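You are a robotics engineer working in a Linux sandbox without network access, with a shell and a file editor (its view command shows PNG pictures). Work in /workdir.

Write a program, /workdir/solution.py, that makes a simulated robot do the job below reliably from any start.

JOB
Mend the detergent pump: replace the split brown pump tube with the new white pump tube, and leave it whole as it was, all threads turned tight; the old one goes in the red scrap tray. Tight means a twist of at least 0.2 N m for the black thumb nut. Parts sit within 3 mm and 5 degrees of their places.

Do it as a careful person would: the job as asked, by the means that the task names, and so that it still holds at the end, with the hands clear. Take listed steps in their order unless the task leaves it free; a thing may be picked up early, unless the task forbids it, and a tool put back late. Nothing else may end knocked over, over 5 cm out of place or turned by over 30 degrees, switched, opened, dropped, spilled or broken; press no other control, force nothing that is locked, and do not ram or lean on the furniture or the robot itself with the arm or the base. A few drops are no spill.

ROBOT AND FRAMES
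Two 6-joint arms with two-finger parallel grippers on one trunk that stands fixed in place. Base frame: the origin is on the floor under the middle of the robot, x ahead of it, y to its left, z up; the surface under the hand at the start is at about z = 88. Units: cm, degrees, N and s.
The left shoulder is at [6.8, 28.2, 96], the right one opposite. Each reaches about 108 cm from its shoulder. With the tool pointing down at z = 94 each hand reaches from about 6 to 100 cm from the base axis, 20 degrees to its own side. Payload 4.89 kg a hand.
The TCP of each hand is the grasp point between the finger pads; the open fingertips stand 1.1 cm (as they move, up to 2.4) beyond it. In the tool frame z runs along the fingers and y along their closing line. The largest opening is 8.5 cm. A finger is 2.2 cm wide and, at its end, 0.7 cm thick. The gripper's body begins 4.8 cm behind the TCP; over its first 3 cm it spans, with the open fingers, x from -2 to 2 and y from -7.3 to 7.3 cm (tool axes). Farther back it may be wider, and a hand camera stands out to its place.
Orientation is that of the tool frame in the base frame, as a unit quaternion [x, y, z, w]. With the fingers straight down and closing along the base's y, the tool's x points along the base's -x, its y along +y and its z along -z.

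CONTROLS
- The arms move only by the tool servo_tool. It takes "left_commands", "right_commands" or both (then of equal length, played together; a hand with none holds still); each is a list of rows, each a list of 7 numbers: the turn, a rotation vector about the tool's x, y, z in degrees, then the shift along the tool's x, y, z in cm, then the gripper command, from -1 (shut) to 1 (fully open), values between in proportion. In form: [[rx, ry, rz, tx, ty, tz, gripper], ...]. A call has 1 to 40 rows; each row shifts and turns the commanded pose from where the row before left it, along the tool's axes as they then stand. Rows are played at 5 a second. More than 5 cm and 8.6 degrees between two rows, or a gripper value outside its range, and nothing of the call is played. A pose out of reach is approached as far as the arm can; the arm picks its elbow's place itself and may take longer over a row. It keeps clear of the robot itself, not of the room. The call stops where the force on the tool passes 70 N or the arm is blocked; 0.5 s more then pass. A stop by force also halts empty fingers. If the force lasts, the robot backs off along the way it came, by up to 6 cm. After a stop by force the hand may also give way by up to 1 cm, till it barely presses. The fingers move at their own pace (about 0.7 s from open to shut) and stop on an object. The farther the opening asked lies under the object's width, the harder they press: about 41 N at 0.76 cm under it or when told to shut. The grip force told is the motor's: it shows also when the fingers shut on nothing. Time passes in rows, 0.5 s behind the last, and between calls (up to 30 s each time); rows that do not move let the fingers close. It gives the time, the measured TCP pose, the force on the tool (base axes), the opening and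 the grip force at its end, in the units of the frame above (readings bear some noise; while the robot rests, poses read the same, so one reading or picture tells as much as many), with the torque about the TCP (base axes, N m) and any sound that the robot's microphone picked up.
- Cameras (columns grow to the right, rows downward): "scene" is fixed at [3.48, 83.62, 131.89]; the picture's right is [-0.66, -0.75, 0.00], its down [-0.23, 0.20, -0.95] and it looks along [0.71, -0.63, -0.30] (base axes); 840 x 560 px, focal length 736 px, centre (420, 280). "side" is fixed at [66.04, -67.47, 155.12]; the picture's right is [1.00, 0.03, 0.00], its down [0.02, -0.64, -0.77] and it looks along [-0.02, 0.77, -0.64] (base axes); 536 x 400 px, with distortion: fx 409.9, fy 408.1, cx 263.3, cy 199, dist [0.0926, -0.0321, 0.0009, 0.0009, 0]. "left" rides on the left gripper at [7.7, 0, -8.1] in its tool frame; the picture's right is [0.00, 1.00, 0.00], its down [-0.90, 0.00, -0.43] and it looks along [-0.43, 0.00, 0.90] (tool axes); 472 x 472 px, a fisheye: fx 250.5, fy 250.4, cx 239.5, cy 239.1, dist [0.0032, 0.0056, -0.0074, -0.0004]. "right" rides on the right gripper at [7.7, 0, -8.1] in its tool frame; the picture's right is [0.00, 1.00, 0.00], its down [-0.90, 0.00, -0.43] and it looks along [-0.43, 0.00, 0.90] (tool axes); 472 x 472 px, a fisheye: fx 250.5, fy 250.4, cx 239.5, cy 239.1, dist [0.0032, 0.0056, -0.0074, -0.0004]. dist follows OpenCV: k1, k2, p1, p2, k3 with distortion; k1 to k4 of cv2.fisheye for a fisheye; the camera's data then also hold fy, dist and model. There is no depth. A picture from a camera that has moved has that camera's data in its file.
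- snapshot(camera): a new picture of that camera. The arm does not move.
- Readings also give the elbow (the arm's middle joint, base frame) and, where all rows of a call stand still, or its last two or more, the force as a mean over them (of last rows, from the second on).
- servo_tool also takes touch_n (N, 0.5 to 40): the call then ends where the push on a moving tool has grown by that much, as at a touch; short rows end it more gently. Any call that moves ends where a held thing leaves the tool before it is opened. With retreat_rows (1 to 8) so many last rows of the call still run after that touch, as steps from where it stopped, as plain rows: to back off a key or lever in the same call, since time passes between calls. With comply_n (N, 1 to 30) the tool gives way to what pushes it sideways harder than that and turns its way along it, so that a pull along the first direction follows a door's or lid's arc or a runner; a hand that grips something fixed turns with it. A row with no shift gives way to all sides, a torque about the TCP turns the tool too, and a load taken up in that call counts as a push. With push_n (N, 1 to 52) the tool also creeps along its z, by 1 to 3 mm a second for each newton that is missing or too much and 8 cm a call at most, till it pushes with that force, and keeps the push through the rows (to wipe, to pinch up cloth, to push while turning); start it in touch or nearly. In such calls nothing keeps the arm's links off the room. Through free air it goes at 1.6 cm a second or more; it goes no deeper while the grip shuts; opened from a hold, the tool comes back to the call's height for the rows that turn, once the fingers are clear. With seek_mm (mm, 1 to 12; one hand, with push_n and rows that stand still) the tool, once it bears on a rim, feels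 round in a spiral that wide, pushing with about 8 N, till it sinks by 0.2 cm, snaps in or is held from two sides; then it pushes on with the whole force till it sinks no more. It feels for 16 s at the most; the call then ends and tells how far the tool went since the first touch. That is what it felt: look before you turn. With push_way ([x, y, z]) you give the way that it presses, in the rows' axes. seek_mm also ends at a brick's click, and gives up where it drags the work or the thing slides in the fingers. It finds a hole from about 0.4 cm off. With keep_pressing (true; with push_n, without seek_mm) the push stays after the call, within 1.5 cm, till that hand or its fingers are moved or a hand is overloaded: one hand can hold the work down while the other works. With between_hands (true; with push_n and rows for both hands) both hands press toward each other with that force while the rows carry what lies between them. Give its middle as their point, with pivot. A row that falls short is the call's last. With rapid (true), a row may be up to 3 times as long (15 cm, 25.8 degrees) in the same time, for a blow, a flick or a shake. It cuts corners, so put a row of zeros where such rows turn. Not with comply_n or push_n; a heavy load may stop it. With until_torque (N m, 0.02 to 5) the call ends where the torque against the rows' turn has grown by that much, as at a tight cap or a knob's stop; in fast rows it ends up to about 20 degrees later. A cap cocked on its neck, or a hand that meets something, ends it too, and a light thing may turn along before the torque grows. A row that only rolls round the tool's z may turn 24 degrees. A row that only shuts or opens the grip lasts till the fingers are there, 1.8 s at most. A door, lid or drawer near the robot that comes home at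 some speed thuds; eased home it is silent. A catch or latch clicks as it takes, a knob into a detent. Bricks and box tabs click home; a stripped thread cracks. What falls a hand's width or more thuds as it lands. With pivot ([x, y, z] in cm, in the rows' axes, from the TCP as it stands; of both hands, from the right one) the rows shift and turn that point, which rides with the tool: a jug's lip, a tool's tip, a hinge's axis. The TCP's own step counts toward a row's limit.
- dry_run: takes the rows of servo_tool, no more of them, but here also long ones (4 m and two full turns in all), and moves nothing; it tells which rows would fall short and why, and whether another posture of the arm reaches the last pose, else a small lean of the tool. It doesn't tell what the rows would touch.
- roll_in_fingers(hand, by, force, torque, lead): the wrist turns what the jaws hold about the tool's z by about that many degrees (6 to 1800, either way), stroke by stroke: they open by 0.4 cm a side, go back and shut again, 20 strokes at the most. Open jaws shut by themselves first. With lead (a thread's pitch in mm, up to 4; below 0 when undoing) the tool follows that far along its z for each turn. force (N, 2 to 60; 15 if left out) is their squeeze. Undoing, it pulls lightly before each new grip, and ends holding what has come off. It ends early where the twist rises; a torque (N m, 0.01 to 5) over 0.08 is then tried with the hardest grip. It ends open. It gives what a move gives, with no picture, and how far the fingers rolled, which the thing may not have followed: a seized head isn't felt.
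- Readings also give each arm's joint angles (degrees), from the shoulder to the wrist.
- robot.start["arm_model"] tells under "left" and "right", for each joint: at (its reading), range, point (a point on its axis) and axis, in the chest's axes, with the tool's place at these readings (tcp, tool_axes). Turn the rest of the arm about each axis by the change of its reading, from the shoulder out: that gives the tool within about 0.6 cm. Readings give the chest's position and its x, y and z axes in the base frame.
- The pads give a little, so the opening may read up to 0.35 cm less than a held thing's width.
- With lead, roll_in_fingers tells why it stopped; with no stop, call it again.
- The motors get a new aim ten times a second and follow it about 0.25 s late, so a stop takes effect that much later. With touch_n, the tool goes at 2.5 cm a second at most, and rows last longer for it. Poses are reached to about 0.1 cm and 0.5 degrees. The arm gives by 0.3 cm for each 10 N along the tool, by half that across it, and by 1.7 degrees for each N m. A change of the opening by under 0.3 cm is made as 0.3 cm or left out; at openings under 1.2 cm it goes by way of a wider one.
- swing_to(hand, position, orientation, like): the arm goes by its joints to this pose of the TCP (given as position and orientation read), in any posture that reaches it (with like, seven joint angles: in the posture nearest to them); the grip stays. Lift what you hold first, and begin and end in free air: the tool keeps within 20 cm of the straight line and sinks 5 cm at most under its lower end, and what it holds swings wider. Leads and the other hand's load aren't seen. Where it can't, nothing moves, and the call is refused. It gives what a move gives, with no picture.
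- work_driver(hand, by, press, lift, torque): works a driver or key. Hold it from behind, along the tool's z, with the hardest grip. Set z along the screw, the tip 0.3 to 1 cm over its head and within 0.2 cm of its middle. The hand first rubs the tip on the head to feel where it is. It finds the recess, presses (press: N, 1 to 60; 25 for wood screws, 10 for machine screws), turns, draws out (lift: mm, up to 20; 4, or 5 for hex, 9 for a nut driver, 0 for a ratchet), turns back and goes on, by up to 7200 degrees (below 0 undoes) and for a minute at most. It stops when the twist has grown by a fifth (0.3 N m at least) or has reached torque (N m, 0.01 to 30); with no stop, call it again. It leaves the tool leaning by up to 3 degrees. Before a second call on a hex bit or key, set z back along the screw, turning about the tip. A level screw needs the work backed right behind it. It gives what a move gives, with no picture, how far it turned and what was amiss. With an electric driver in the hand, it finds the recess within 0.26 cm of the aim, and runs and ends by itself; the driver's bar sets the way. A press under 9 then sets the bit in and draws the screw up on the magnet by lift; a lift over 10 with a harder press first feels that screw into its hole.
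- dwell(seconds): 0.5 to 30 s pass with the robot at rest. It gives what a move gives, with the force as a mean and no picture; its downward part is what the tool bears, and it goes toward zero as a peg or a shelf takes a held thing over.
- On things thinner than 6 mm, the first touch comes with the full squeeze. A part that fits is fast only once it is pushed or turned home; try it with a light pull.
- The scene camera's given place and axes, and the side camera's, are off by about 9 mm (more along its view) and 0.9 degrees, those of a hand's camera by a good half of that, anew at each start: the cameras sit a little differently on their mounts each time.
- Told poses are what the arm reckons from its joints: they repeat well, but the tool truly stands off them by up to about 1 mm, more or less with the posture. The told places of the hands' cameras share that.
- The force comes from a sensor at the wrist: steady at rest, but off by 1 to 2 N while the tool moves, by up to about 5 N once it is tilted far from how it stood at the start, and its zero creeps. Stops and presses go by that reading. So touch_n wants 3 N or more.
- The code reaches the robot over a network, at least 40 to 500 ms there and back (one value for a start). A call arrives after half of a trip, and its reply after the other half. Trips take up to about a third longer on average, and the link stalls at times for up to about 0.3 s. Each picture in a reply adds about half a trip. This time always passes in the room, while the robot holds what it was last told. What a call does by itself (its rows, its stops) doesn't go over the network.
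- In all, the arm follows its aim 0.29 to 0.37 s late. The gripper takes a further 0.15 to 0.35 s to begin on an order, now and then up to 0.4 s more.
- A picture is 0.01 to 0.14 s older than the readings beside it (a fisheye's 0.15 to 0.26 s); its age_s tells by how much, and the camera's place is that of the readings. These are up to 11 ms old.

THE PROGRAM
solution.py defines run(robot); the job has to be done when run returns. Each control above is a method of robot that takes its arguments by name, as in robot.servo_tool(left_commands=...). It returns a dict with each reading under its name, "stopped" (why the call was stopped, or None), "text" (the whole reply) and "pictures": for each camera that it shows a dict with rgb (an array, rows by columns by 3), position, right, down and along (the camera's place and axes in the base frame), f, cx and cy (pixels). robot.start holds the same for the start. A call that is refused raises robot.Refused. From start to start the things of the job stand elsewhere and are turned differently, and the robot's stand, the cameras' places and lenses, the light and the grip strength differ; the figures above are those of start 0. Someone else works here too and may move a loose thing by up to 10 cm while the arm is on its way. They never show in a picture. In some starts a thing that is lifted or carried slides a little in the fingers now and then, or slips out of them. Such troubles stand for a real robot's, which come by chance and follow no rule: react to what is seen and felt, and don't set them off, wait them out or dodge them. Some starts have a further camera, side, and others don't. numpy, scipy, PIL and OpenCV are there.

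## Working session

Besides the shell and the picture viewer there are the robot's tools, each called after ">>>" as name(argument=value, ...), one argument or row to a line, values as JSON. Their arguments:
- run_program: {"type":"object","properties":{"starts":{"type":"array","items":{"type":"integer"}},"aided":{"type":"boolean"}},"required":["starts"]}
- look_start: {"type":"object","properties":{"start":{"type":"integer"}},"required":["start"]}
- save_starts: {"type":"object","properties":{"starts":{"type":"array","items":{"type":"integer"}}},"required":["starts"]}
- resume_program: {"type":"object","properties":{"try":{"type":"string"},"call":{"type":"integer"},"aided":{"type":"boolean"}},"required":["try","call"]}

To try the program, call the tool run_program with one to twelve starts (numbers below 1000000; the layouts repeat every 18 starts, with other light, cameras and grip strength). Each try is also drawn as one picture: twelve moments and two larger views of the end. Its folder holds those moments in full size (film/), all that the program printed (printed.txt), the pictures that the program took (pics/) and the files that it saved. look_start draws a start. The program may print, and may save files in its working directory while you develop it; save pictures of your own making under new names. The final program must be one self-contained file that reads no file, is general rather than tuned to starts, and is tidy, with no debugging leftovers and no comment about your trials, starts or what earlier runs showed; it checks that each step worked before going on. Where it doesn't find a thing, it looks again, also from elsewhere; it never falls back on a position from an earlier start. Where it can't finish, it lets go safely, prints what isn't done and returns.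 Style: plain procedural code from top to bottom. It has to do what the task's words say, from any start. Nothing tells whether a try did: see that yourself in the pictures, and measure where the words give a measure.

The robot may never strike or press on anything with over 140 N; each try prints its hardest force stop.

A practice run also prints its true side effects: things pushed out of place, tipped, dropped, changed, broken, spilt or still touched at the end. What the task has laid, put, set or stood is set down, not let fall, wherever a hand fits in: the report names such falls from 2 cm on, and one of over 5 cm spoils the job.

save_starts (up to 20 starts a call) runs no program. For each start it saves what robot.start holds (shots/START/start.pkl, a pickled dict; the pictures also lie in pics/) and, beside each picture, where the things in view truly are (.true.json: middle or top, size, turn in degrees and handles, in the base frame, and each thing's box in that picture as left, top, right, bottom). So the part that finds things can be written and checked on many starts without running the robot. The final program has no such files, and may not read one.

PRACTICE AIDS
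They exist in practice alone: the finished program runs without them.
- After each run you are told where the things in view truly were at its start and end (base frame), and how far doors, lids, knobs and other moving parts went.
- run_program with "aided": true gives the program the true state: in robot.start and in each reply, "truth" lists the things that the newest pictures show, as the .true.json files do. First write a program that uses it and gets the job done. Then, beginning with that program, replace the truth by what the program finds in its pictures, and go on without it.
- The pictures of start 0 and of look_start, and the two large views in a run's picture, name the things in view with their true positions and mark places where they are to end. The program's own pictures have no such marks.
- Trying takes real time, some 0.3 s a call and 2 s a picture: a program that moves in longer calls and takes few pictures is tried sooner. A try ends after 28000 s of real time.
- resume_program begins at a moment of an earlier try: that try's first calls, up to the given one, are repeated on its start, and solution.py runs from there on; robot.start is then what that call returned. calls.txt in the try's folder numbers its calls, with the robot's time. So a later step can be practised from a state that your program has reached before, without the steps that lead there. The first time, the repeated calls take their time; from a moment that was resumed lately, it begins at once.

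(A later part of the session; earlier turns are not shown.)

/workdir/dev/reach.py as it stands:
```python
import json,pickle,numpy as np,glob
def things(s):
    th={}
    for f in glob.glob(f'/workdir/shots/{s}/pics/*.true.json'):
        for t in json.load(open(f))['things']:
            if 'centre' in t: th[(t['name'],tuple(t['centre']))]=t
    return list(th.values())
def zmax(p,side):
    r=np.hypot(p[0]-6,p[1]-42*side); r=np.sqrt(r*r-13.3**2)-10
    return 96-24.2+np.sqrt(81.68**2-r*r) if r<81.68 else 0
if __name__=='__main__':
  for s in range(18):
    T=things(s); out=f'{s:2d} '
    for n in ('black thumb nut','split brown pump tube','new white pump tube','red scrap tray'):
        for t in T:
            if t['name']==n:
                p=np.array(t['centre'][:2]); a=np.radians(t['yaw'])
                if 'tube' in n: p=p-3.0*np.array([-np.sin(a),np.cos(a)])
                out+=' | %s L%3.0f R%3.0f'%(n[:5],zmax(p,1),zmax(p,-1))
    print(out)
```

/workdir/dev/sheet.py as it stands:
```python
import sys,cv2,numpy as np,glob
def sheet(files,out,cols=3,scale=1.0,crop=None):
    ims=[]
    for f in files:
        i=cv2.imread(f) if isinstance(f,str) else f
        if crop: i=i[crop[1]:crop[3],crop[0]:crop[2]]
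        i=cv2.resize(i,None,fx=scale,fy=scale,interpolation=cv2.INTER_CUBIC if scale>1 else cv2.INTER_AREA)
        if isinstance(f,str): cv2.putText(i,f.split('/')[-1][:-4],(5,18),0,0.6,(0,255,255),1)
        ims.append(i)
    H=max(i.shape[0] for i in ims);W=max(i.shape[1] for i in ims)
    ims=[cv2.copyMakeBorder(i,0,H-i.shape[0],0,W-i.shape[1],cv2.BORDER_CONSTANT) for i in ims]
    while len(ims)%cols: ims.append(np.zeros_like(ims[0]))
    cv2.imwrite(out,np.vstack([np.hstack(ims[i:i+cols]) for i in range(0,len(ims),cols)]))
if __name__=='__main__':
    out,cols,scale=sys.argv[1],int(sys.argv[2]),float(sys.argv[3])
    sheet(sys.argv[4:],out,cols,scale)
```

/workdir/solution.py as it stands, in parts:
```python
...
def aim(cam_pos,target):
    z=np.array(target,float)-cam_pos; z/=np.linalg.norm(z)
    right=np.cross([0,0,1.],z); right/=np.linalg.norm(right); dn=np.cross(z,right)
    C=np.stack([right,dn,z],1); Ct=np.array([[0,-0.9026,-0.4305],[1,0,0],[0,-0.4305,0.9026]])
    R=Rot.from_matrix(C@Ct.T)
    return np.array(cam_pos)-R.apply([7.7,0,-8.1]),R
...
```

>>> resume_program(
  try="012_start0",
  call=268,
  aided=true,
)

```text
start 0: the program ran to its end; ended at 767 s after 41 calls; force stops 0; side effects: none; picture: runs/013_start0/film.png
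truly, at the start (base frame, cm): detergent pump middle [68.1, 15.8, 92.5], turned -89.0 degrees; new white pump tube middle [64.7, 39.8, 90.5], turned 101.0 degrees; pump rotor middle [70.3, 15.8, 94.8], turned -89.0 degrees; clear pump cover middle [70.3, 15.8, 96.3], turned -89.0 degrees; black thumb nut middle [70.2, 21.0, 96.3], turned -89.0 degrees; black thumb nut middle [70.4, 10.6, 96.3], turned -89.0 degrees; split brown pump tube middle [69.0, 15.8, 94.9], turned -89.0 degrees; red scrap tray top [72.9, -19.1, 88.4], turned -120.0 degrees; red scrap tray middle [72.9, -19.1, 89.4], turned -120.0 degrees; spoon drawer middle [49.6, -10.0, 73.7], slid to 0.0 (shut 0.0, open 36.8); spares board middle [71.7, 35.9, 88.4], turned -119.0 degrees
truly, at the end (base frame, cm): detergent pump middle [68.1, 15.7, 92.5], turned -89.0 degrees; new white pump tube middle [64.7, 39.8, 90.5], turned 101.0 degrees; pump rotor middle [70.3, 15.7, 94.8], turned -89.0 degrees; clear pump cover middle [70.4, 15.8, 96.3], turned -89.0 degrees; black thumb nut middle [70.2, 21.0, 96.4], turned 108.0 degrees; black thumb nut middle [52.1, 22.0, 88.7], turned 8.0 degrees; split brown pump tube middle [69.0, 15.7, 94.9], turned -89.0 degrees; red scrap tray top [72.9, -19.1, 88.4], turned -120.0 degrees; spares board middle [71.7, 35.9, 88.4], turned -119.0 degrees; coffee cup middle [91.8, 10.3, 91.3], turned -148.0 degrees; cutlery pot middle [102.5, 11.0, 94.5], turned -90.0 degrees; detergent pump leaflet middle [97.0, 44.2, 101.3], turned -93.0 degrees; fork drawer middle [49.6, 39.3, 73.7], slid to 0.0 (shut 0.0, open 36.8); soup bowl middle [97.5, -4.5, 90.7], turned 64.0 degrees; red scrap tray middle [72.9, -19.1, 89.4], turned -120.0 degrees; hardness meter middle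 [64.7, -52.3, 88.9], turned -93.0 degrees
truly, parts that move: spoon drawer slides from 0 (shut) to 368 (open) mm: 0 at the start, 0 to 0 on the way, 0 at the end; fork drawer slides from 0 (shut) to 368 (open) mm: 0 at the start, 0 to 0 on the way, 0 at the end; hardness meter power button slides from 0 (shut) to 4 (open) mm: -0 at the start, -0 to -0 on the way, -0 at the end
11, 0.0] op2.52 g40 left hand out of reach, approached as far as the arm can: row 1 (row 1: joint 6 at its end (1 is at the shoulder); short by 0.1 cm and 8.0 degrees) dt2
{'name': 'black thumb nut', 'centre': [70.1, 21.2, 96.4], 'size': [2.7, 2.7, 1.5], 'yaw': 109.0, 'tilt': 0, 'foot_top_z': [95.6, 97.1]} [{'name': 'detergent pump', 'centre': [68.1, 15.9, 92.5], 'size': [13.2, 15.6, 9.0], 'yaw': -88.0, 'tilt': 0, 'foot_top_z': [88.0, 97.0]}]
servo  t754 p[70.01, 21.03, 98.63] yaw177.1 lean(0.4,2.2) F[-0.48, 0.5, 0.03] T[0.02, -0.08, 0.03] op3.60 g0  dt3
servo  t755 p[70.02, 20.89, 98.64] yaw177.1 lean(0.1,2.5) F[-0.3, 0.4, -0.3] T[-0.02, -0.03, 0.03] op3.60 g0 left hand out of reach, approached as far as the arm can: row 1 (row 1: joint 6 at its end (1 is at the shoulder); short by 0.1 cm and 7.0 degrees) dt2
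servo  t756 p[69.99, 21.03, 98.65] yaw177.1 lean(0.2,2.6) F[-0.36, 2.55, 0.14] T[-0.14, -0.02, 0.01] op2.52 g41  dt2
dwell {'seconds': 1} t758 p[69.99, 21.04, 98.65] yaw177.1 lean(0.1,2.4) F[-0.51, 4.41, 0.53] T[-0.18, -0.03, 0.02] op2.52 g41  dt4
servo  t759 p[69.98, 21.02, 98.65] yaw176.7 lean(0.4,2.6) F[-1.6, 8.28, 0.31] T[-0.11, -0.02, 0.03] op2.52 g41  dt4
109.0 [{'name': 'detergent pump', 'centre': [68.1, 15.9, 92.5], 'size': [13.2, 15.6, 9.0], 'yaw': -88.0, 'tilt': 0, 'foot_top_z': [88.0, 97.0]}]
servo  t761 p[70.07, 20.88, 98.71] yaw176.7 lean(0.7,3.0) F[1.53, 10.38, 0.85] T[0.01, -0.13, 0.01] op2.52 g41  dt4
109.0 [{'name': 'detergent pump', 'centre': [68.1, 15.8, 92.5], 'size': [13.2, 15.6, 9.0], 'yaw': -89.0, 'tilt': 0, 'foot_top_z': [88.0, 97.1]}]
servo  t762 p[70.06, 20.82, 98.75] yaw176.4 lean(0.7,3.5) F[3.0, 12.02, 2.79] T[0.1, -0.18, 0.05] op2.52 g41  dt4
109.0 [{'name': 'detergent pump', 'centre': [68.1, 15.8, 92.6], 'size': [13.2, 15.6, 9.0], 'yaw': -89.0, 'tilt': 1, 'foot_top_z': [88.0, 97.1]}]
servo  t764 p[70.05, 20.61, 98.85] yaw176.1 lean(0.6,4.2) F[1.95, 13.47, 3.18] T[-0.2, -0.18, 0.01] op2.52 g40  dt3
108.0 [{'name': 'detergent pump', 'centre': [68.1, 15.6, 92.6], 'size': [13.2, 15.6, 9.0], 'yaw': -89.0, 'tilt': 1, 'foot_top_z': [88.0, 97.2]}]
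servo  t766 p[70.08, 20.71, 98.68] yaw176.2 lean(0.7,3.6) F[-0.73, 2.0, -0.46] T[0.02, -0.03, 0.04] op3.60 g0  dt4
dwell {'seconds': 1} t767 p[70.07, 20.71, 98.7] yaw176.2 lean(0.7,3.6) F[-0.17, 0.27, 0.49] T[0.01, -0.04, 0.04] op3.60 g0  dt1
108.0 [{'name': 'detergent pump', 'centre': [68.1, 15.7, 92.5], 'size': [13.2, 15.6, 9.0], 'yaw': -89.0, 'tilt': 0, 'foot_top_z': [88.0, 97.0]}]
```

```bash
cd /workdir; python - <<'EOF'
import sys; sys.path.insert(0,'dev')
from reach import *
for s in range(18):
    T=things(s); N={t['name']:t for t in T}
    p=N['detergent pump']; n=N.get('new white pump tube'); l=N.get('detergent pump leaflet'); tr=N.get('red scrap tray'); b=N.get('spares board')
    f=lambda t:'None' if t is None else '(%.0f,%.0f,y%.0f)'%(t['centre'][0],t['centre'][1],t['yaw'])
    d=[t for t in T if 'drawer' in t['name']]
    print(s,'pump',f(p),p['foot_top_z'][0],'new',f(n),n and n['tilt'],'board',f(b),'tray',f(tr),'leaf',f(l),'cup',f(N.get('coffee cup')),'drawer',[f(x) for x in d][:1])
print(l); print(sorted({t['name'] for s in range(18) for t in things(s)}))
EOF
grep -h -i "touch\|stopped" runs/009_start0/printed.txt | head -3 | cut -c1-400
```

```text
servo {'touch_n': 5} t438 p[64.81, 15.78, 97.08] yaw1.0 lean(0.2,0.1) F[-0.3, 0.5, 0.3] T[-0.07, -0.06, 0.03] op3.84 g0  dt2
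servo {'touch_n': 3} t515 p[58.15, -4.36, 102.88] yaw-0.1 lean(-0.1,0.3) F[0.1, 0.7, 0.2] T[-0.08, 0.02, 0.03] op2.19 g41  dt6
servo {'touch_n': 5} t527 p[68.89, 41.12, 104.79] yaw10.6 lean(0.1,0.2) F[-0.3, 0.4, -0.1] T[-0.04, -0.05, 0.03] op3.84 g0  dt5Traceback (most recent call last):
  File "<stdin>", line 8, in <module>
  File "<stdin>", line 6, in <lambda>
KeyError: 'yaw'
```

```bash
cd /workdir; python - <<'EOF'
import sys; sys.path.insert(0,'dev')
from reach import *
for s in range(18):
    T=things(s); N={t['name']:t for t in T}
    p=N['detergent pump']; n=N.get('new white pump tube'); l=N.get('detergent pump leaflet'); tr=N.get('red scrap tray'); b=N.get('spares board')
    f=lambda t:'None' if t is None else '(%.0f,%.0f,y%.0f)'%(t['centre'][0],t['centre'][1],t.get('yaw',0))
    d=[t for t in T if 'drawer' in t['name']]
    print(s,'pump',f(p),p['foot_top_z'][0],'new',f(n),n and n['tilt'],'board',f(b),'tray',f(tr),'leaf',f(l),'cup',f(N.get('coffee cup')),'drawer',[f(x) for x in d][:1])
print(l); print(sorted({t['name'] for s in range(18) for t in things(s)}))
EOF
```

```text
0 pump (68,16,y-89) 88.0 new (65,40,y101) 0 board (72,36,y-119) tray (73,-19,y-120) leaf None cup None drawer ['(50,-10,y0)']
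1 pump (81,9,y-69) 88.0 new (86,32,y101) 0 board None tray (76,-27,y-116) leaf None cup None drawer ['(60,-10,y0)']
2 pump (80,23,y-132) 88.0 new (77,46,y-47) 0 board (81,44,y-105) tray (76,-14,y-106) leaf None cup None drawer ['(60,44,y0)']
3 pump (82,7,y-126) 88.0 new (74,55,y-33) 7 board None tray (74,-18,y-82) leaf None cup None drawer ['(60,-5,y0)']
4 pump (74,26,y-102) 88.0 new (82,50,y171) 8 board (74,48,y-79) tray (74,-7,y-66) leaf None cup None drawer []
5 pump (60,10,y-70) 88.0 new (62,36,y138) 0 board (65,41,y-88) tray (60,-22,y-112) leaf None cup None drawer []
6 pump (78,1,y-118) 88.0 new (75,27,y56) 9 board (68,30,y-84) tray (69,-38,y-58) leaf None cup None drawer ['(55,-20,y0)']
7 pump (63,25,y-33) 88.0 new (68,43,y96) 8 board (72,51,y-84) tray None leaf None cup None drawer []
8 pump (80,27,y-67) 88.0 new (82,48,y173) 0 board None tray None leaf None cup None drawer []
9 pump (73,5,y-31) 88.0 new (82,35,y-64) 7 board (75,26,y-91) tray (77,-34,y-124) leaf None cup None drawer []
10 pump (63,17,y-43) 88.0 new (71,44,y-37) 0 board (72,48,y-71) tray (68,-15,y-107) leaf None cup None drawer []
11 pump (67,10,y-140) 88.0 new (70,38,y121) 0 board (76,34,y-104) tray (77,-22,y-75) leaf None cup None drawer []
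12 pump (74,23,y-89) 88.0 new (76,41,y130) 0 board None tray (81,-19,y-105) leaf None cup None drawer ['(60,-10,y0)']
13 pump (80,19,y-62) 88.0 new (75,36,y170) 0 board None tray (74,-26,y-95) leaf None cup None drawer ['(60,-10,y0)']
14 pump (69,10,y-60) 88.0 new (86,36,y-114) 0 board (70,40,y-127) tray (73,-17,y-83) leaf None cup None drawer []
15 pump (70,15,y-69) 88.0 new (72,50,y123) 7 board (77,43,y-80) tray None leaf None cup None drawer ['(60,44,y0)']
16 pump (77,13,y-122) 88.0 new (70,30,y-176) 0 board None tray (68,-32,y-100) leaf None cup None drawer []
17 pump (63,-3,y-65) 88.0 new (70,32,y-21) 7 board (64,36,y-76) tray (62,-25,y-59) leaf None cup None drawer ['(45,-15,y0)']
None
['beaker', 'black thumb nut', 'clear pump cover', 'detergent pump', 'fork drawer', 'new white pump tube', 'pump rotor', 'red scrap tray', 'spares board', 'split brown pump tube', 'spoon drawer']
```

```bash
mkdir -p /workdir/src; cd /workdir; cat > src/10_frames.py <<'EOF'
"""Mend the detergent pump: take it apart, change the tube, put it together again.

Lengths are in cm and angles in degrees; a pose is a 4 x 4 matrix. Every part has its frame at the
middle of its underside (the pump and the tubes: on the shaft's axis), with y toward the tube's bow.
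"""
from types import SimpleNamespace

import cv2
import numpy as np
from numpy.linalg import inv, norm
from scipy.spatial.transform import Rotation

COUNTER = 88.0
SIDES = {'left': 1, 'right': -1}


class Trouble(Exception):
    """A step that can't be done."""


# ---------------------------------------------------------------- poses

def frame(place=(0, 0, 0), turn=(0, 0, 0)):
    pose = np.eye(4)
    pose[:3, :3] = Rotation.from_rotvec(turn, degrees=True).as_matrix()
    pose[:3, 3] = place
    return pose


def level(place, yaw):
    return frame(place, (0, 0, yaw))


def raised(pose, by):
    return frame((0, 0, by)) @ pose


def at_height(pose, z):
    return raised(pose, z - pose[2, 3])


def carry(pose, points):
    return points @ pose[:3, :3].T + pose[:3, 3]


def turn_of(pose):
    return Rotation.from_matrix(pose[:3, :3]).as_rotvec(degrees=True)


def yaw_of(pose):
    return np.degrees(np.arctan2(pose[1, 0] - pose[0, 1], pose[0, 0] + pose[1, 1]))


def tilt_of(pose):
    return np.degrees(np.arccos(np.clip(pose[2, 2], -1, 1)))


def wrapped(angle):
    return (angle + 180) % 360 - 180


def apart(a, b):
    """Level distance between two poses."""
    return norm(a[:2, 3] - b[:2, 3])


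DOWN = frame(turn=(0, 180, 0))


def tool_at(place, yaw, pitch=0):
    """The tool pointing down; at yaw 0 its camera is on the robot's side of the fingers."""
    return level(place, yaw) @ DOWN @ frame(turn=(0, pitch, 0))


EOF
cat > src/40_motion.py <<'EOF'
# ---------------------------------------------------------------- moving the arms

def told_pose(reading, hand):
    turn = Rotation.from_quat(reading[hand + '_orientation']).as_rotvec(degrees=True)
    return frame(reading[hand + '_position'], turn)


def tool_now(job, hand):
    return told_pose(job.reading, hand)


def bearing(hand, place):
    """The yaw of a downward tool at this place when its wrist joint is in mid range."""
    x, y = place[0] - 6, place[1] - 42 * SIDES[hand]
    return np.degrees(np.arctan2(y, x) + SIDES[hand] * np.arcsin(min(1, 13.3 / np.hypot(x, y))))


def wrist_angle(hand, tool):
    return wrapped(yaw_of(tool @ DOWN) - bearing(hand, tool[:3, 3]))


def rows_between(hand, start, end, grip, step=4.0, turn=8.0):
    """Rows for a straight move, turning the way round that keeps the wrist joint within its range."""
    places = np.array([start[:3, 3], end[:3, 3]])
    yaws = np.array([bearing(hand, p[:3, 3]) + wrist_angle(hand, p) for p in (start, end)])
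    leans = np.array([turn_of(inv(tool_at((0, 0, 0), y)) @ p) for y, p in zip(yaws, (start, end))])
    count = int(max(norm(places[1] - places[0]) / step, (abs(yaws[1] - yaws[0]) + norm(leans[1] - leans[0])) / turn)) + 1
    rows, before = [], start
    for share in np.arange(1, count + 1) / count:
        mix = np.array([1 - share, share])
        pose = tool_at(mix @ places, mix @ yaws) @ frame(turn=mix @ leans)
        change = inv(before) @ pose
        rows.append([*turn_of(change).tolist(), *change[:3, 3].tolist(), grip])
        before = pose
    return rows


def play(job, hand, rows, **options):
    """Play rows and keep track of the commanded pose. Tells whether all of them were played."""
    for first in range(0, len(rows), 40):
        job.reading = job.robot.servo_tool(**{hand + '_commands': rows[first:first + 40]}, **options)
        if job.reading['stopped'] or 'push_n' in options or 'out of reach' in job.reading['text']:
            job.aim[hand] = tool_now(job, hand)
            return False
    for row in rows:
        job.aim[hand] = job.aim[hand] @ frame(row[3:6], row[:3])
    return True


def try_move(job, hand, pose, step=4.0, **options):
    return play(job, hand, rows_between(hand, job.aim[hand], pose, job.grip[hand], step), **options)


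def move(job, hand, pose, step=4.0):
    if not try_move(job, hand, pose, step):
        raise Trouble(f"the {hand} hand can't get to {pose[:3, 3].round(1)}")
    miss = inv(job.aim[hand]) @ tool_now(job, hand)
    job.aim[hand] = job.aim[hand] @ frame(0.25 * miss[:3, 3], 0.25 * turn_of(miss))


def set_opening(job, hand, width):
    job.grip[hand] = float(np.clip(width / 4.25 - 1, -1, 1))
    play(job, hand, [[0, 0, 0, 0, 0, 0, job.grip[hand]]])
    return job.reading[hand + '_opening']


EOF
cat > dev/dbg.py <<'EOF'


import pickle, time
LOG = []
def new_job(robot):
    s = robot.start
    return SimpleNamespace(robot=robot, reading=s, aim={h: told_pose(s, h) for h in SIDES},
        grip={h: -1.0 if s[h+'_grip_force'] > 1 else min(1.0, s[h+'_opening']/4.25-1) for h in SIDES})
def brief(job, h='left', tag=''):
    r = job.reading; T = tool_now(job, h)
    extra = [l for l in r['text'].split('\n') if not l.startswith(('clock','chest','left_','right_','left joints','right joints'))]
    print(tag, 't%.0f p%s yaw%.1f lean(%.1f,%.1f) F%s T%s op%.2f g%.0f %s' % (r['clock'], r[h+'_position'], yaw_of(T@DOWN), *np.degrees(T[:2,2]), r.get(h+'_mean force', r[h+'_force']), r[h+'_wrist_torque'], r[h+'_opening'], r[h+'_grip_force'], '; '.join(extra)[:160]))
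def truth(r, name): return [t for t in r['truth'] if t['name'] == name and 'centre' in t]
def tshort(r, name): return [(t['centre'], t['yaw'], t['tilt']) for t in truth(r, name)]
def snap(job, cam, tag=''):
    r = job.robot.snapshot(camera=cam)
    LOG.append(dict(tag=tag, cam=cam, pic=r['pictures'][cam], reading={k: v for k, v in job.reading.items() if k != 'pictures'}, truth=r.get('truth')))
    pickle.dump(LOG, open('log.pkl', 'wb'))
    return r
EOF
cat > dev/e11.py <<'EOF'
def run(robot):
    job=new_job(robot); h='left'
    for p in ([70,15,100],[90,-20,100],[40,-45,110]):
        r=robot.dry_run(left_commands=rows_between(h,job.aim[h],tool_at(p,0),1.0,100,60)); print({k:v for k,v in r.items() if k!='truth'})
    move(job,h,tool_at([70.1,21.1,98.35],100)); brief(job)
    set_opening(job,h,0); brief(job)
    for k in range(8):
        play(job,h,[[0,0,8,0,0,0.002,-1]]*30,until_torque=0.2); brief(job)
        print(tshort(job.reading,'black thumb nut')[0],tshort(job.reading,'detergent pump'))
        if job.reading['stopped']: break
        set_opening(job,h,3.6); move(job,h,tool_at([70.1,21.1,98.32],100)); set_opening(job,h,0)
    for k in range(6):
        play(job,h,[[0,0,1,0,0,0,-1]]*2+[[0,0,0,0,0,0,-1]]*2); brief(job)
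        print(tshort(job.reading,'black thumb nut')[0][1],tshort(job.reading,'detergent pump'))
    set_opening(job,h,3.6); brief(job)
    print(tshort(job.reading,'black thumb nut')[0][1],tshort(job.reading,'detergent pump'))
EOF
cat src/10_frames.py src/40_motion.py dev/dbg.py dev/e11.py > solution.py
```

```text
(no output)
```

>>> resume_program(
  try="012_start0",
  call=268,
  aided=true,
)

```text
start 0: the program ran to its end; ended at 740 s after 13 calls; force stops 0; side effects: none; picture: runs/014_start0/film.png
truly, at the start (base frame, cm): detergent pump middle [68.1, 15.8, 92.5], turned -89.0 degrees; new white pump tube middle [64.7, 39.8, 90.5], turned 101.0 degrees; pump rotor middle [70.3, 15.8, 94.8], turned -89.0 degrees; clear pump cover middle [70.3, 15.8, 96.3], turned -89.0 degrees; black thumb nut middle [70.2, 21.0, 96.3], turned -89.0 degrees; black thumb nut middle [70.4, 10.6, 96.3], turned -89.0 degrees; split brown pump tube middle [69.0, 15.8, 94.9], turned -89.0 degrees; red scrap tray top [72.9, -19.1, 88.4], turned -120.0 degrees; red scrap tray middle [72.9, -19.1, 89.4], turned -120.0 degrees; spoon drawer middle [49.6, -10.0, 73.7], slid to 0.0 (shut 0.0, open 36.8); spares board middle [71.7, 35.9, 88.4], turned -119.0 degrees
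truly, at the end (base frame, cm): detergent pump middle [68.1, 15.9, 92.5], turned -88.0 degrees; new white pump tube middle [64.7, 39.8, 90.5], turned 101.0 degrees; pump rotor middle [70.2, 15.9, 94.8], turned -88.0 degrees; clear pump cover middle [70.3, 16.0, 96.3], turned -88.0 degrees; black thumb nut middle [70.1, 21.2, 96.3], turned -102.0 degrees; black thumb nut middle [52.1, 22.0, 88.7], turned 8.0 degrees; split brown pump tube middle [69.0, 15.9, 94.9], turned -88.0 degrees; red scrap tray top [72.9, -19.1, 88.4], turned -120.0 degrees; spares board middle [71.7, 35.9, 88.4], turned -119.0 degrees; coffee cup middle [91.8, 10.3, 91.3], turned -148.0 degrees; cutlery pot middle [102.5, 11.0, 94.5], turned -90.0 degrees; detergent pump leaflet middle [97.0, 44.2, 101.3], turned -93.0 degrees; fork drawer middle [49.6, 39.3, 73.7], slid to 0.0 (shut 0.0, open 36.8); soup bowl middle [97.5, -4.5, 90.7], turned 64.0 degrees; red scrap tray middle [72.9, -19.1, 89.4], turned -120.0 degrees; hardness meter middle [64.7, -52.3, 88.9], turned -93.0 degrees
truly, parts that move: spoon drawer slides from 0 (shut) to 368 (open) mm: 0 at the start, 0 to 0 on the way, 0 at the end; fork drawer slides from 0 (shut) to 368 (open) mm: 0 at the start, 0 to 0 on the way, 0 at the end
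{'stopped': None, 'text': 'every row is in reach', 'every row is in reach': '', 'pictures': {}}
{'stopped': None, 'text': 'left hand would fall short: row 2, 3 (row 2: joint 3 at its end (1 is at the shoulder); short by 3.8 cm and 13.0 degrees; no clear posture reaches the last pose from here)', 'left hand would fall short': 'row 2, 3 (row 2: joint 3 at its end (1 is at the shoulder); short by 3.8 cm and 13.0 degrees; no clear posture reaches the last pose from here)', 'pictures': {}}
{'stopped': None, 'text': 'left hand would fall short: row 3 (row 3: joint 3 at its end (1 is at the shoulder); short by 13.8 cm and 30.0 degrees; no clear posture reaches the last pose from here)', 'left hand would fall short': 'row 3 (row 3: joint 3 at its end (1 is at the shoulder); short by 13.8 cm and 30.0 degrees; no clear posture reaches the last pose from here)', 'pictures': {}}
 t723 p[70.04, 21.11, 98.49] yaw99.8 lean(0.2,-0.1) F[0.0, 0.4, -0.4] T[-0.04, 0.0, 0.02] op4.08 g0 
 t724 p[70.06, 21.12, 98.5] yaw99.8 lean(0.2,-0.1) F[0.62, 0.73, -0.28] T[-0.04, -0.06, 0.03] op2.67 g41 
 t730 p[70.07, 21.12, 98.44] yaw-110.0 lean(-0.0,-0.2) F[0.3, 0.9, 0.2] T[-0.05, -0.06, -0.1] op2.64 g41 stopped in row 27 (left hand): the torque grew by the amount asked; the commanded pose is now the measured one
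([70.1, 21.2, 96.3], -100.0, 0) [([68.1, 15.9, 92.5], -88.0, 0)]
 t732 p[70.08, 21.12, 98.44] yaw-111.3 lean(-0.1,-0.1) F[-0.22, 0.52, 0.14] T[-0.08, -0.23, 0.09] op2.64 g40 
-102.0 [([68.1, 15.9, 92.5], -88.0, 0)]
 t733 p[70.07, 21.12, 98.44] yaw-113.6 lean(-0.1,-0.1) F[-0.29, 0.65, 0.1] T[-0.03, 0.18, 0.07] op2.64 g41 
-102.0 [([68.1, 15.9, 92.5], -88.0, 0)]
 t735 p[70.08, 21.12, 98.44] yaw-115.6 lean(-0.1,-0.1) F[-0.8, 0.04, -0.22] T[0.04, 0.01, 0.12] op2.61 g41 
-102.0 [([68.1, 15.9, 92.5], -88.0, 0)]
 t736 p[70.08, 21.13, 98.44] yaw-117.7 lean(-0.1,-0.1) F[0.03, 0.61, 0.24] T[-0.08, -0.02, 0.13] op2.61 g41 
-102.0 [([68.1, 15.9, 92.5], -88.0, 0)]
 t738 p[70.08, 21.13, 98.44] yaw-119.7 lean(-0.1,-0.1) F[0.0, -0.07, 0.23] T[0.02, -0.03, 0.08] op2.55 g41 
-102.0 [([68.1, 15.9, 92.5], -88.0, 0)]
 t739 p[70.08, 21.13, 98.44] yaw-121.8 lean(-0.1,-0.1) F[-0.3, 0.29, -0.12] T[-0.02, -0.07, -0.01] op2.52 g40 
-102.0 [([68.1, 15.9, 92.5], -88.0, 0)]
 t740 p[70.08, 21.12, 98.44] yaw-121.8 lean(-0.1,-0.1) F[-0.3, 0.27, -0.32] T[-0.03, -0.07, 0.02] op3.63 g0 
-102.0 [([68.1, 15.9, 92.5], -88.0, 0)]
```

```bash
cd /workdir; tail -1 runs/014_start0/calls.txt; cat > dev/e12.py <<'EOF'
def run(robot):
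    job=new_job(robot); h='left'
    def st(): print('    ',tshort(job.reading,'black thumb nut')[0],tshort(job.reading,'detergent pump'))
    move(job,h,tool_at([70.1,21.14,98.3],0))
    for tq in (0.2,0.3,0.4):
        job.reading=robot.roll_in_fingers(hand=h,by=200,lead=1.0,torque=tq,force=40); brief(job,tag=f'rif{tq}'); st()
    job.aim[h]=tool_now(job,h); set_opening(job,h,3.6)
    for tq in (0.2,0.3,0.4,0.5,0.7):
        move(job,h,tool_at([70.1,21.14,98.3],0)); set_opening(job,h,0)
        play(job,h,[[0,0,3,0,0,0.0,-1]]*30,until_torque=tq); brief(job,tag=f'own{tq}'); st()
        set_opening(job,h,3.6)
    st()
EOF
cat src/10_frames.py src/40_motion.py dev/dbg.py dev/e12.py > solution.py
```

```text
281 740.3 s servo_tool
```

>>> resume_program(
  try="014_start0",
  call=281,
  aided=true,
)

```text
start 0: the program ran to its end; ended at 813 s after 25 calls; force stops 0; side effects: none; picture: runs/015_start0/film.png
truly, at the start (base frame, cm): detergent pump middle [68.1, 15.8, 92.5], turned -89.0 degrees; new white pump tube middle [64.7, 39.8, 90.5], turned 101.0 degrees; pump rotor middle [70.3, 15.8, 94.8], turned -89.0 degrees; clear pump cover middle [70.3, 15.8, 96.3], turned -89.0 degrees; black thumb nut middle [70.2, 21.0, 96.3], turned -89.0 degrees; black thumb nut middle [70.4, 10.6, 96.3], turned -89.0 degrees; split brown pump tube middle [69.0, 15.8, 94.9], turned -89.0 degrees; red scrap tray top [72.9, -19.1, 88.4], turned -120.0 degrees; red scrap tray middle [72.9, -19.1, 89.4], turned -120.0 degrees; spoon drawer middle [49.6, -10.0, 73.7], slid to 0.0 (shut 0.0, open 36.8); spares board middle [71.7, 35.9, 88.4], turned -119.0 degrees
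truly, at the end (base frame, cm): detergent pump middle [68.0, 15.9, 92.5], turned -88.0 degrees; new white pump tube middle [64.7, 39.8, 90.5], turned 101.0 degrees; pump rotor middle [70.2, 15.9, 94.8], turned -88.0 degrees; clear pump cover middle [70.3, 16.1, 96.3], turned -88.0 degrees; black thumb nut middle [70.1, 21.2, 96.3], turned -132.0 degrees; black thumb nut middle [52.1, 22.0, 88.7], turned 8.0 degrees; split brown pump tube middle [68.9, 15.9, 94.9], turned -88.0 degrees; red scrap tray top [72.9, -19.1, 88.4], turned -120.0 degrees; spares board middle [71.7, 35.9, 88.4], turned -119.0 degrees; coffee cup middle [91.8, 10.3, 91.3], turned -148.0 degrees; cutlery pot middle [102.5, 11.0, 94.5], turned -90.0 degrees; detergent pump leaflet middle [97.0, 44.2, 101.3], turned -93.0 degrees; fork drawer middle [49.6, 39.3, 73.7], slid to 0.0 (shut 0.0, open 36.8); soup bowl middle [97.5, -4.5, 90.7], turned 64.0 degrees; red scrap tray middle [72.9, -19.1, 89.4], turned -120.0 degrees; hardness meter middle [64.7, -52.3, 88.9], turned -93.0 degrees
truly, parts that move: spoon drawer slides from 0 (shut) to 368 (open) mm: 0 at the start, 0 to 0 on the way, 0 at the end; fork drawer slides from 0 (shut) to 368 (open) mm: 0 at the start, 0 to 0 on the way, 0 at the end
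rif0.2 t757 p[70.08, 21.13, 98.32] yaw-0.5 lean(0.1,-0.0) F[-0.31, 0.59, 0.05] T[-0.04, -0.05, 0.04] op3.93 g0 fingers rolled: 1.0; strokes: 2; stopped: the twist at the wrist rose to the torque asked for
     ([70.1, 21.2, 96.3], -113.0, 0) [([68.1, 15.9, 92.5], -88.0, 0)]
rif0.3 t770 p[70.1, 21.13, 98.34] yaw-3.7 lean(0.1,0.1) F[0.22, -0.1, 0.24] T[0.07, 0.05, 0.03] op3.81 g0 fingers rolled: 1.0; strokes: 2; stopped: the twist at the wrist rose to the torque asked for
     ([70.1, 21.2, 96.3], -116.0, 0) [([68.1, 15.9, 92.5], -88.0, 0)]
rif0.4 t783 p[70.12, 21.13, 98.35] yaw-8.4 lean(0.1,0.1) F[0.04, 0.53, 0.28] T[-0.05, 0.04, 0.02] op3.81 g0 fingers rolled: 0.0; strokes: 2; stopped: the twist at the wrist rose to the torque asked for
     ([70.1, 21.2, 96.3], -122.0, 0) [([68.1, 15.9, 92.5], -88.0, 0)]
own0.2 t788 p[70.11, 21.13, 98.35] yaw-8.8 lean(0.1,0.1) F[-0.2, 0.9, 0.7] T[-0.08, 0.02, -0.43] op2.49 g41 stopped in row 5 (left hand): the torque grew by the amount asked; the commanded pose is now the measured one
     ([70.1, 21.2, 96.3], -122.0, 0) [([68.1, 15.9, 92.5], -88.0, 0)]
own0.3 t794 p[70.12, 21.13, 98.36] yaw-9.6 lean(0.2,0.1) F[0.2, 0.8, -0.1] T[-0.02, 0.03, -0.41] op2.49 g41 stopped in row 5 (left hand): the torque grew by the amount asked; the commanded pose is now the measured one
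     ([70.1, 21.2, 96.3], -122.0, 0) [([68.1, 15.9, 92.5], -88.0, 0)]
own0.4 t799 p[70.13, 21.12, 98.27] yaw-10.3 lean(-0.1,-0.1) F[-0.7, -0.1, 0.5] T[0.09, -0.12, -0.41] op2.49 g40 stopped in row 6 (left hand): the torque grew by the amount asked; the commanded pose is now the measured one
     ([70.1, 21.2, 96.3], -123.0, 0) [([68.1, 15.9, 92.5], -88.0, 0)]
own0.5 t805 p[70.06, 21.15, 98.31] yaw-12.2 lean(-0.1,-0.1) F[-0.3, 0.0, -0.1] T[-0.04, -0.06, -0.38] op2.49 g40 stopped in row 6 (left hand): the torque grew by the amount asked; the commanded pose is now the measured one
     ([70.1, 21.2, 96.3], -125.0, 0) [([68.1, 15.9, 92.5], -88.0, 0)]
own0.7 t812 p[70.09, 21.1, 98.31] yaw-21.2 lean(-0.1,-0.1) F[-0.2, 0.3, -0.1] T[0.04, -0.04, -0.13] op2.52 g40 stopped in row 9 (left hand): the torque grew by the amount asked; the commanded pose is now the measured one
     ([70.1, 21.2, 96.3], -132.0, 0) [([68.1, 15.9, 92.5], -88.0, 0)]
     ([70.1, 21.2, 96.3], -132.0, 0) [([68.0, 15.9, 92.5], -88.0, 0)]
```

```bash
cd /workdir; python dev/sheet.py pics/a.png 3 1.1 shots/1/pics/*left.png shots/3/pics/*left.png shots/4/pics/*left.png shots/14/pics/*left.png shots/17/pics/*left.png shots/17/pics/*right.png
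```

```text
(no output)
```

View /workdir/pics/a.png

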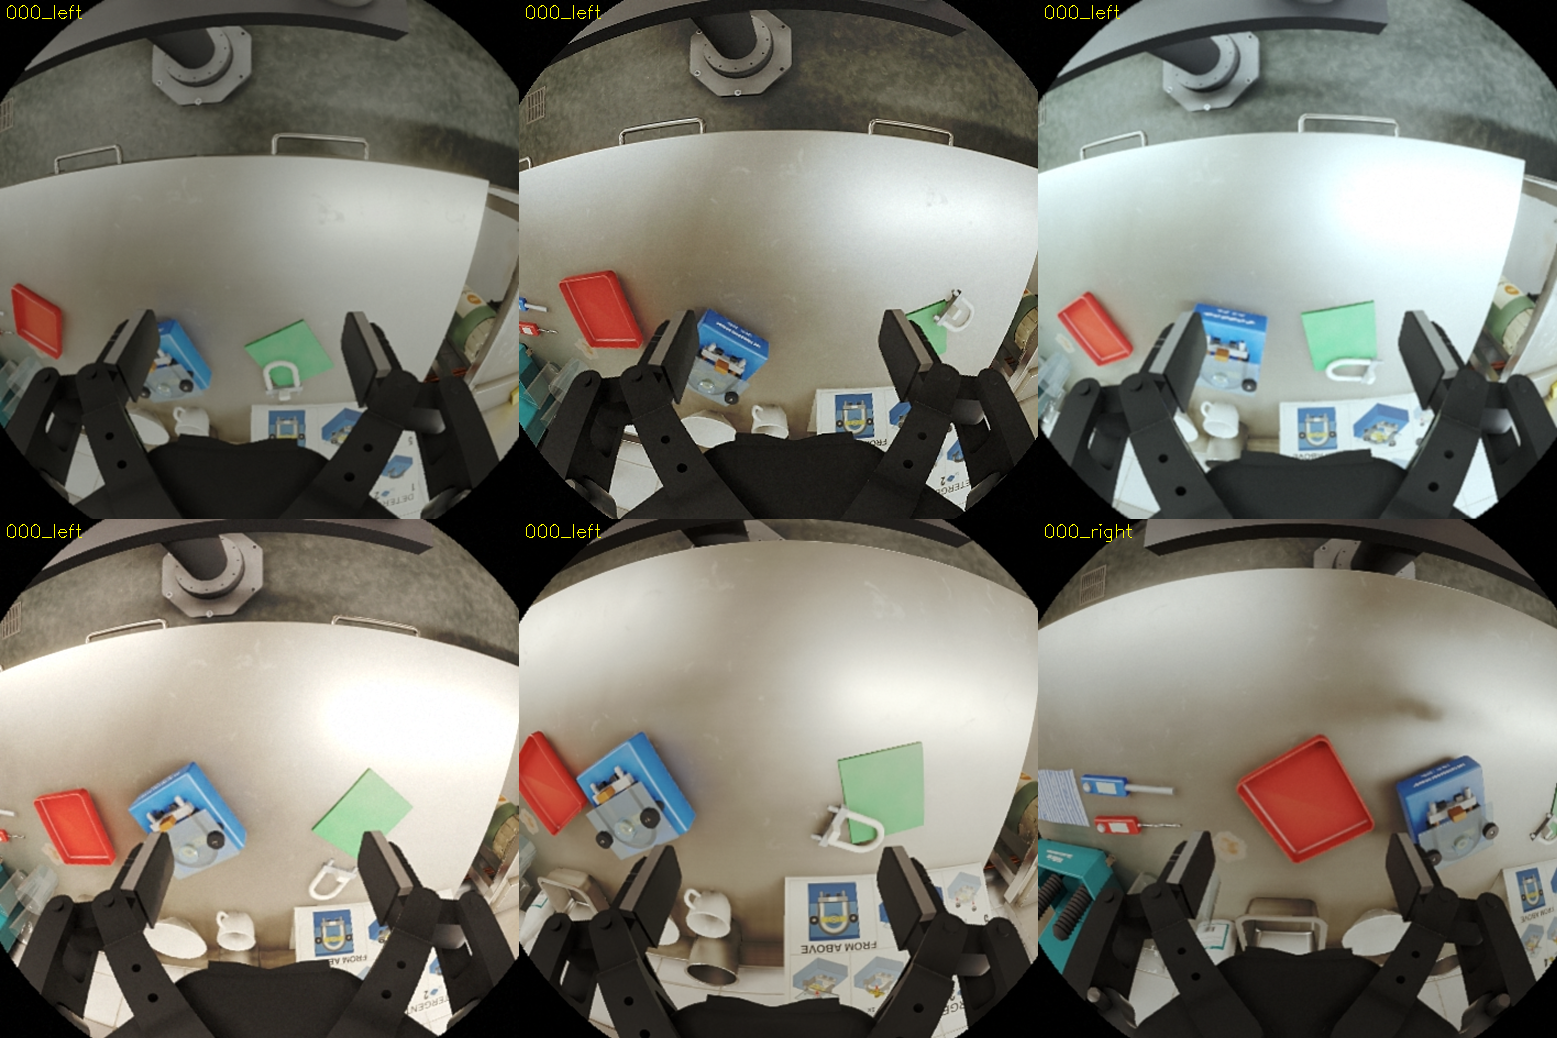

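```bash
cd /workdir; cat > dev/e13.py <<'EOF'
def tpose(r,name,dy,dz):
    t=truth(r,name)[0]
    return level(t['centre'],t['yaw'])@frame((0,-dy,-dz))
def run(robot):
    t0=time.time()
    job=new_job(robot); h='left'
    s=robot.start
    P=tpose(s,'detergent pump',0,0); N=tpose(s,'new white pump tube',0,0)
    move(job,'right',tool_at([52,-22,108],0,-15)); snap(job,'right','survey')
    move(job,'right',tool_at([36,-40,108],0))
    for y in (42,15):
        move(job,h,tool_at([54,y,108],0,-15)); r=snap(job,h,'survey')
    c=P[:3,3].copy(); b=bearing(h,c); c[2]=101
    move(job,h,level(c,b)@tool_at([-9,0,2],0,-15)); snap(job,h,'pump')
    for w in (-120,0,120):
        move(job,h,tool_at(c,b+w)); r=snap(job,h,'pump')
    P2=tpose(r,'detergent pump',0,0)
    if apart(P,P2)>.3: print('PUMP MOVED',P[:2,3],P2[:2,3])
    c=N[:3,3].copy(); b=bearing(h,c)
    move(job,h,tool_at([c[0]-3,c[1],101],b)); r=snap(job,h,'tube')
    N2=tpose(r,'new white pump tube',0,0)
    if apart(N,N2)>.3: print('TUBE MOVED',N[:2,3],N2[:2,3]); N=N2
    G=min((N@tool_at([0,-4.2,2.2],a) for a in (0,180)),key=lambda g:abs(wrist_angle(h,g)))
    move(job,h,raised(G,4.5)); r=snap(job,h,'tube')
    set_opening(job,h,3.4); r=snap(job,h,'tube')
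    N2=tpose(r,'new white pump tube',0,0)
    if apart(N,N2)>.3:
        print('TUBE MOVED late',N[:2,3],N2[:2,3]); N=N2
        G=min((N@tool_at([0,-4.2,2.2],a) for a in (0,180)),key=lambda g:abs(wrist_angle(h,g))); move(job,h,raised(G,4.5))
    if not try_move(job,h,G,0.5,touch_n=5): brief(job,tag='touch')
    snap(job,h,'pre'); set_opening(job,h,0)
    last=None
    def st(tag):
        nonlocal last
        t=truth(job.reading,'new white pump tube')[0]; T=tool_now(job,h)
        v=np.r_[carry(inv(T),np.array(t['centre'])),wrapped(t['yaw']-yaw_of(T@DOWN)),t['tilt'],job.reading['left_opening']]
        if last is None or np.abs((v-last)/[.2,.2,.2,1.5,1.5,.2]).max()>1:
            print(tag,'t%.0f'%job.reading['clock'],'z%.1f'%T[2,3],v.round(1),t['centre'],job.reading['stopped'] or '', 'heard' if 'heard' in job.reading['text'] else ''); last=v
    st('grip')
    path=[raised(G,1),raised(G,3),at_height(G,97)]+[tool_at(p,0) for p in ([52,35,97],[50,20,97],[50,20,102],[56,25,102],[50,35,102],[50,30,94])]
    for i,p in enumerate(path):
        try_move(job,h,p); st(f'm{i}')
        if i in (1,5): snap(job,h,'held')
        if job.reading['left_opening']<.5:
            snap(job,h,'lost'); break
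    else:
        try_move(job,h,tool_at([50,30,91],0),0.2,touch_n=3); st('down')
    set_opening(job,h,4); move(job,h,raised(job.aim[h],5)); set_opening(job,h,8.5); snap(job,h,'parked')
    print('real %.0f'%(time.time()-t0))
EOF
cat src/10_frames.py src/40_motion.py dev/dbg.py dev/e13.py > solution.py
```

```text
(no output)
```

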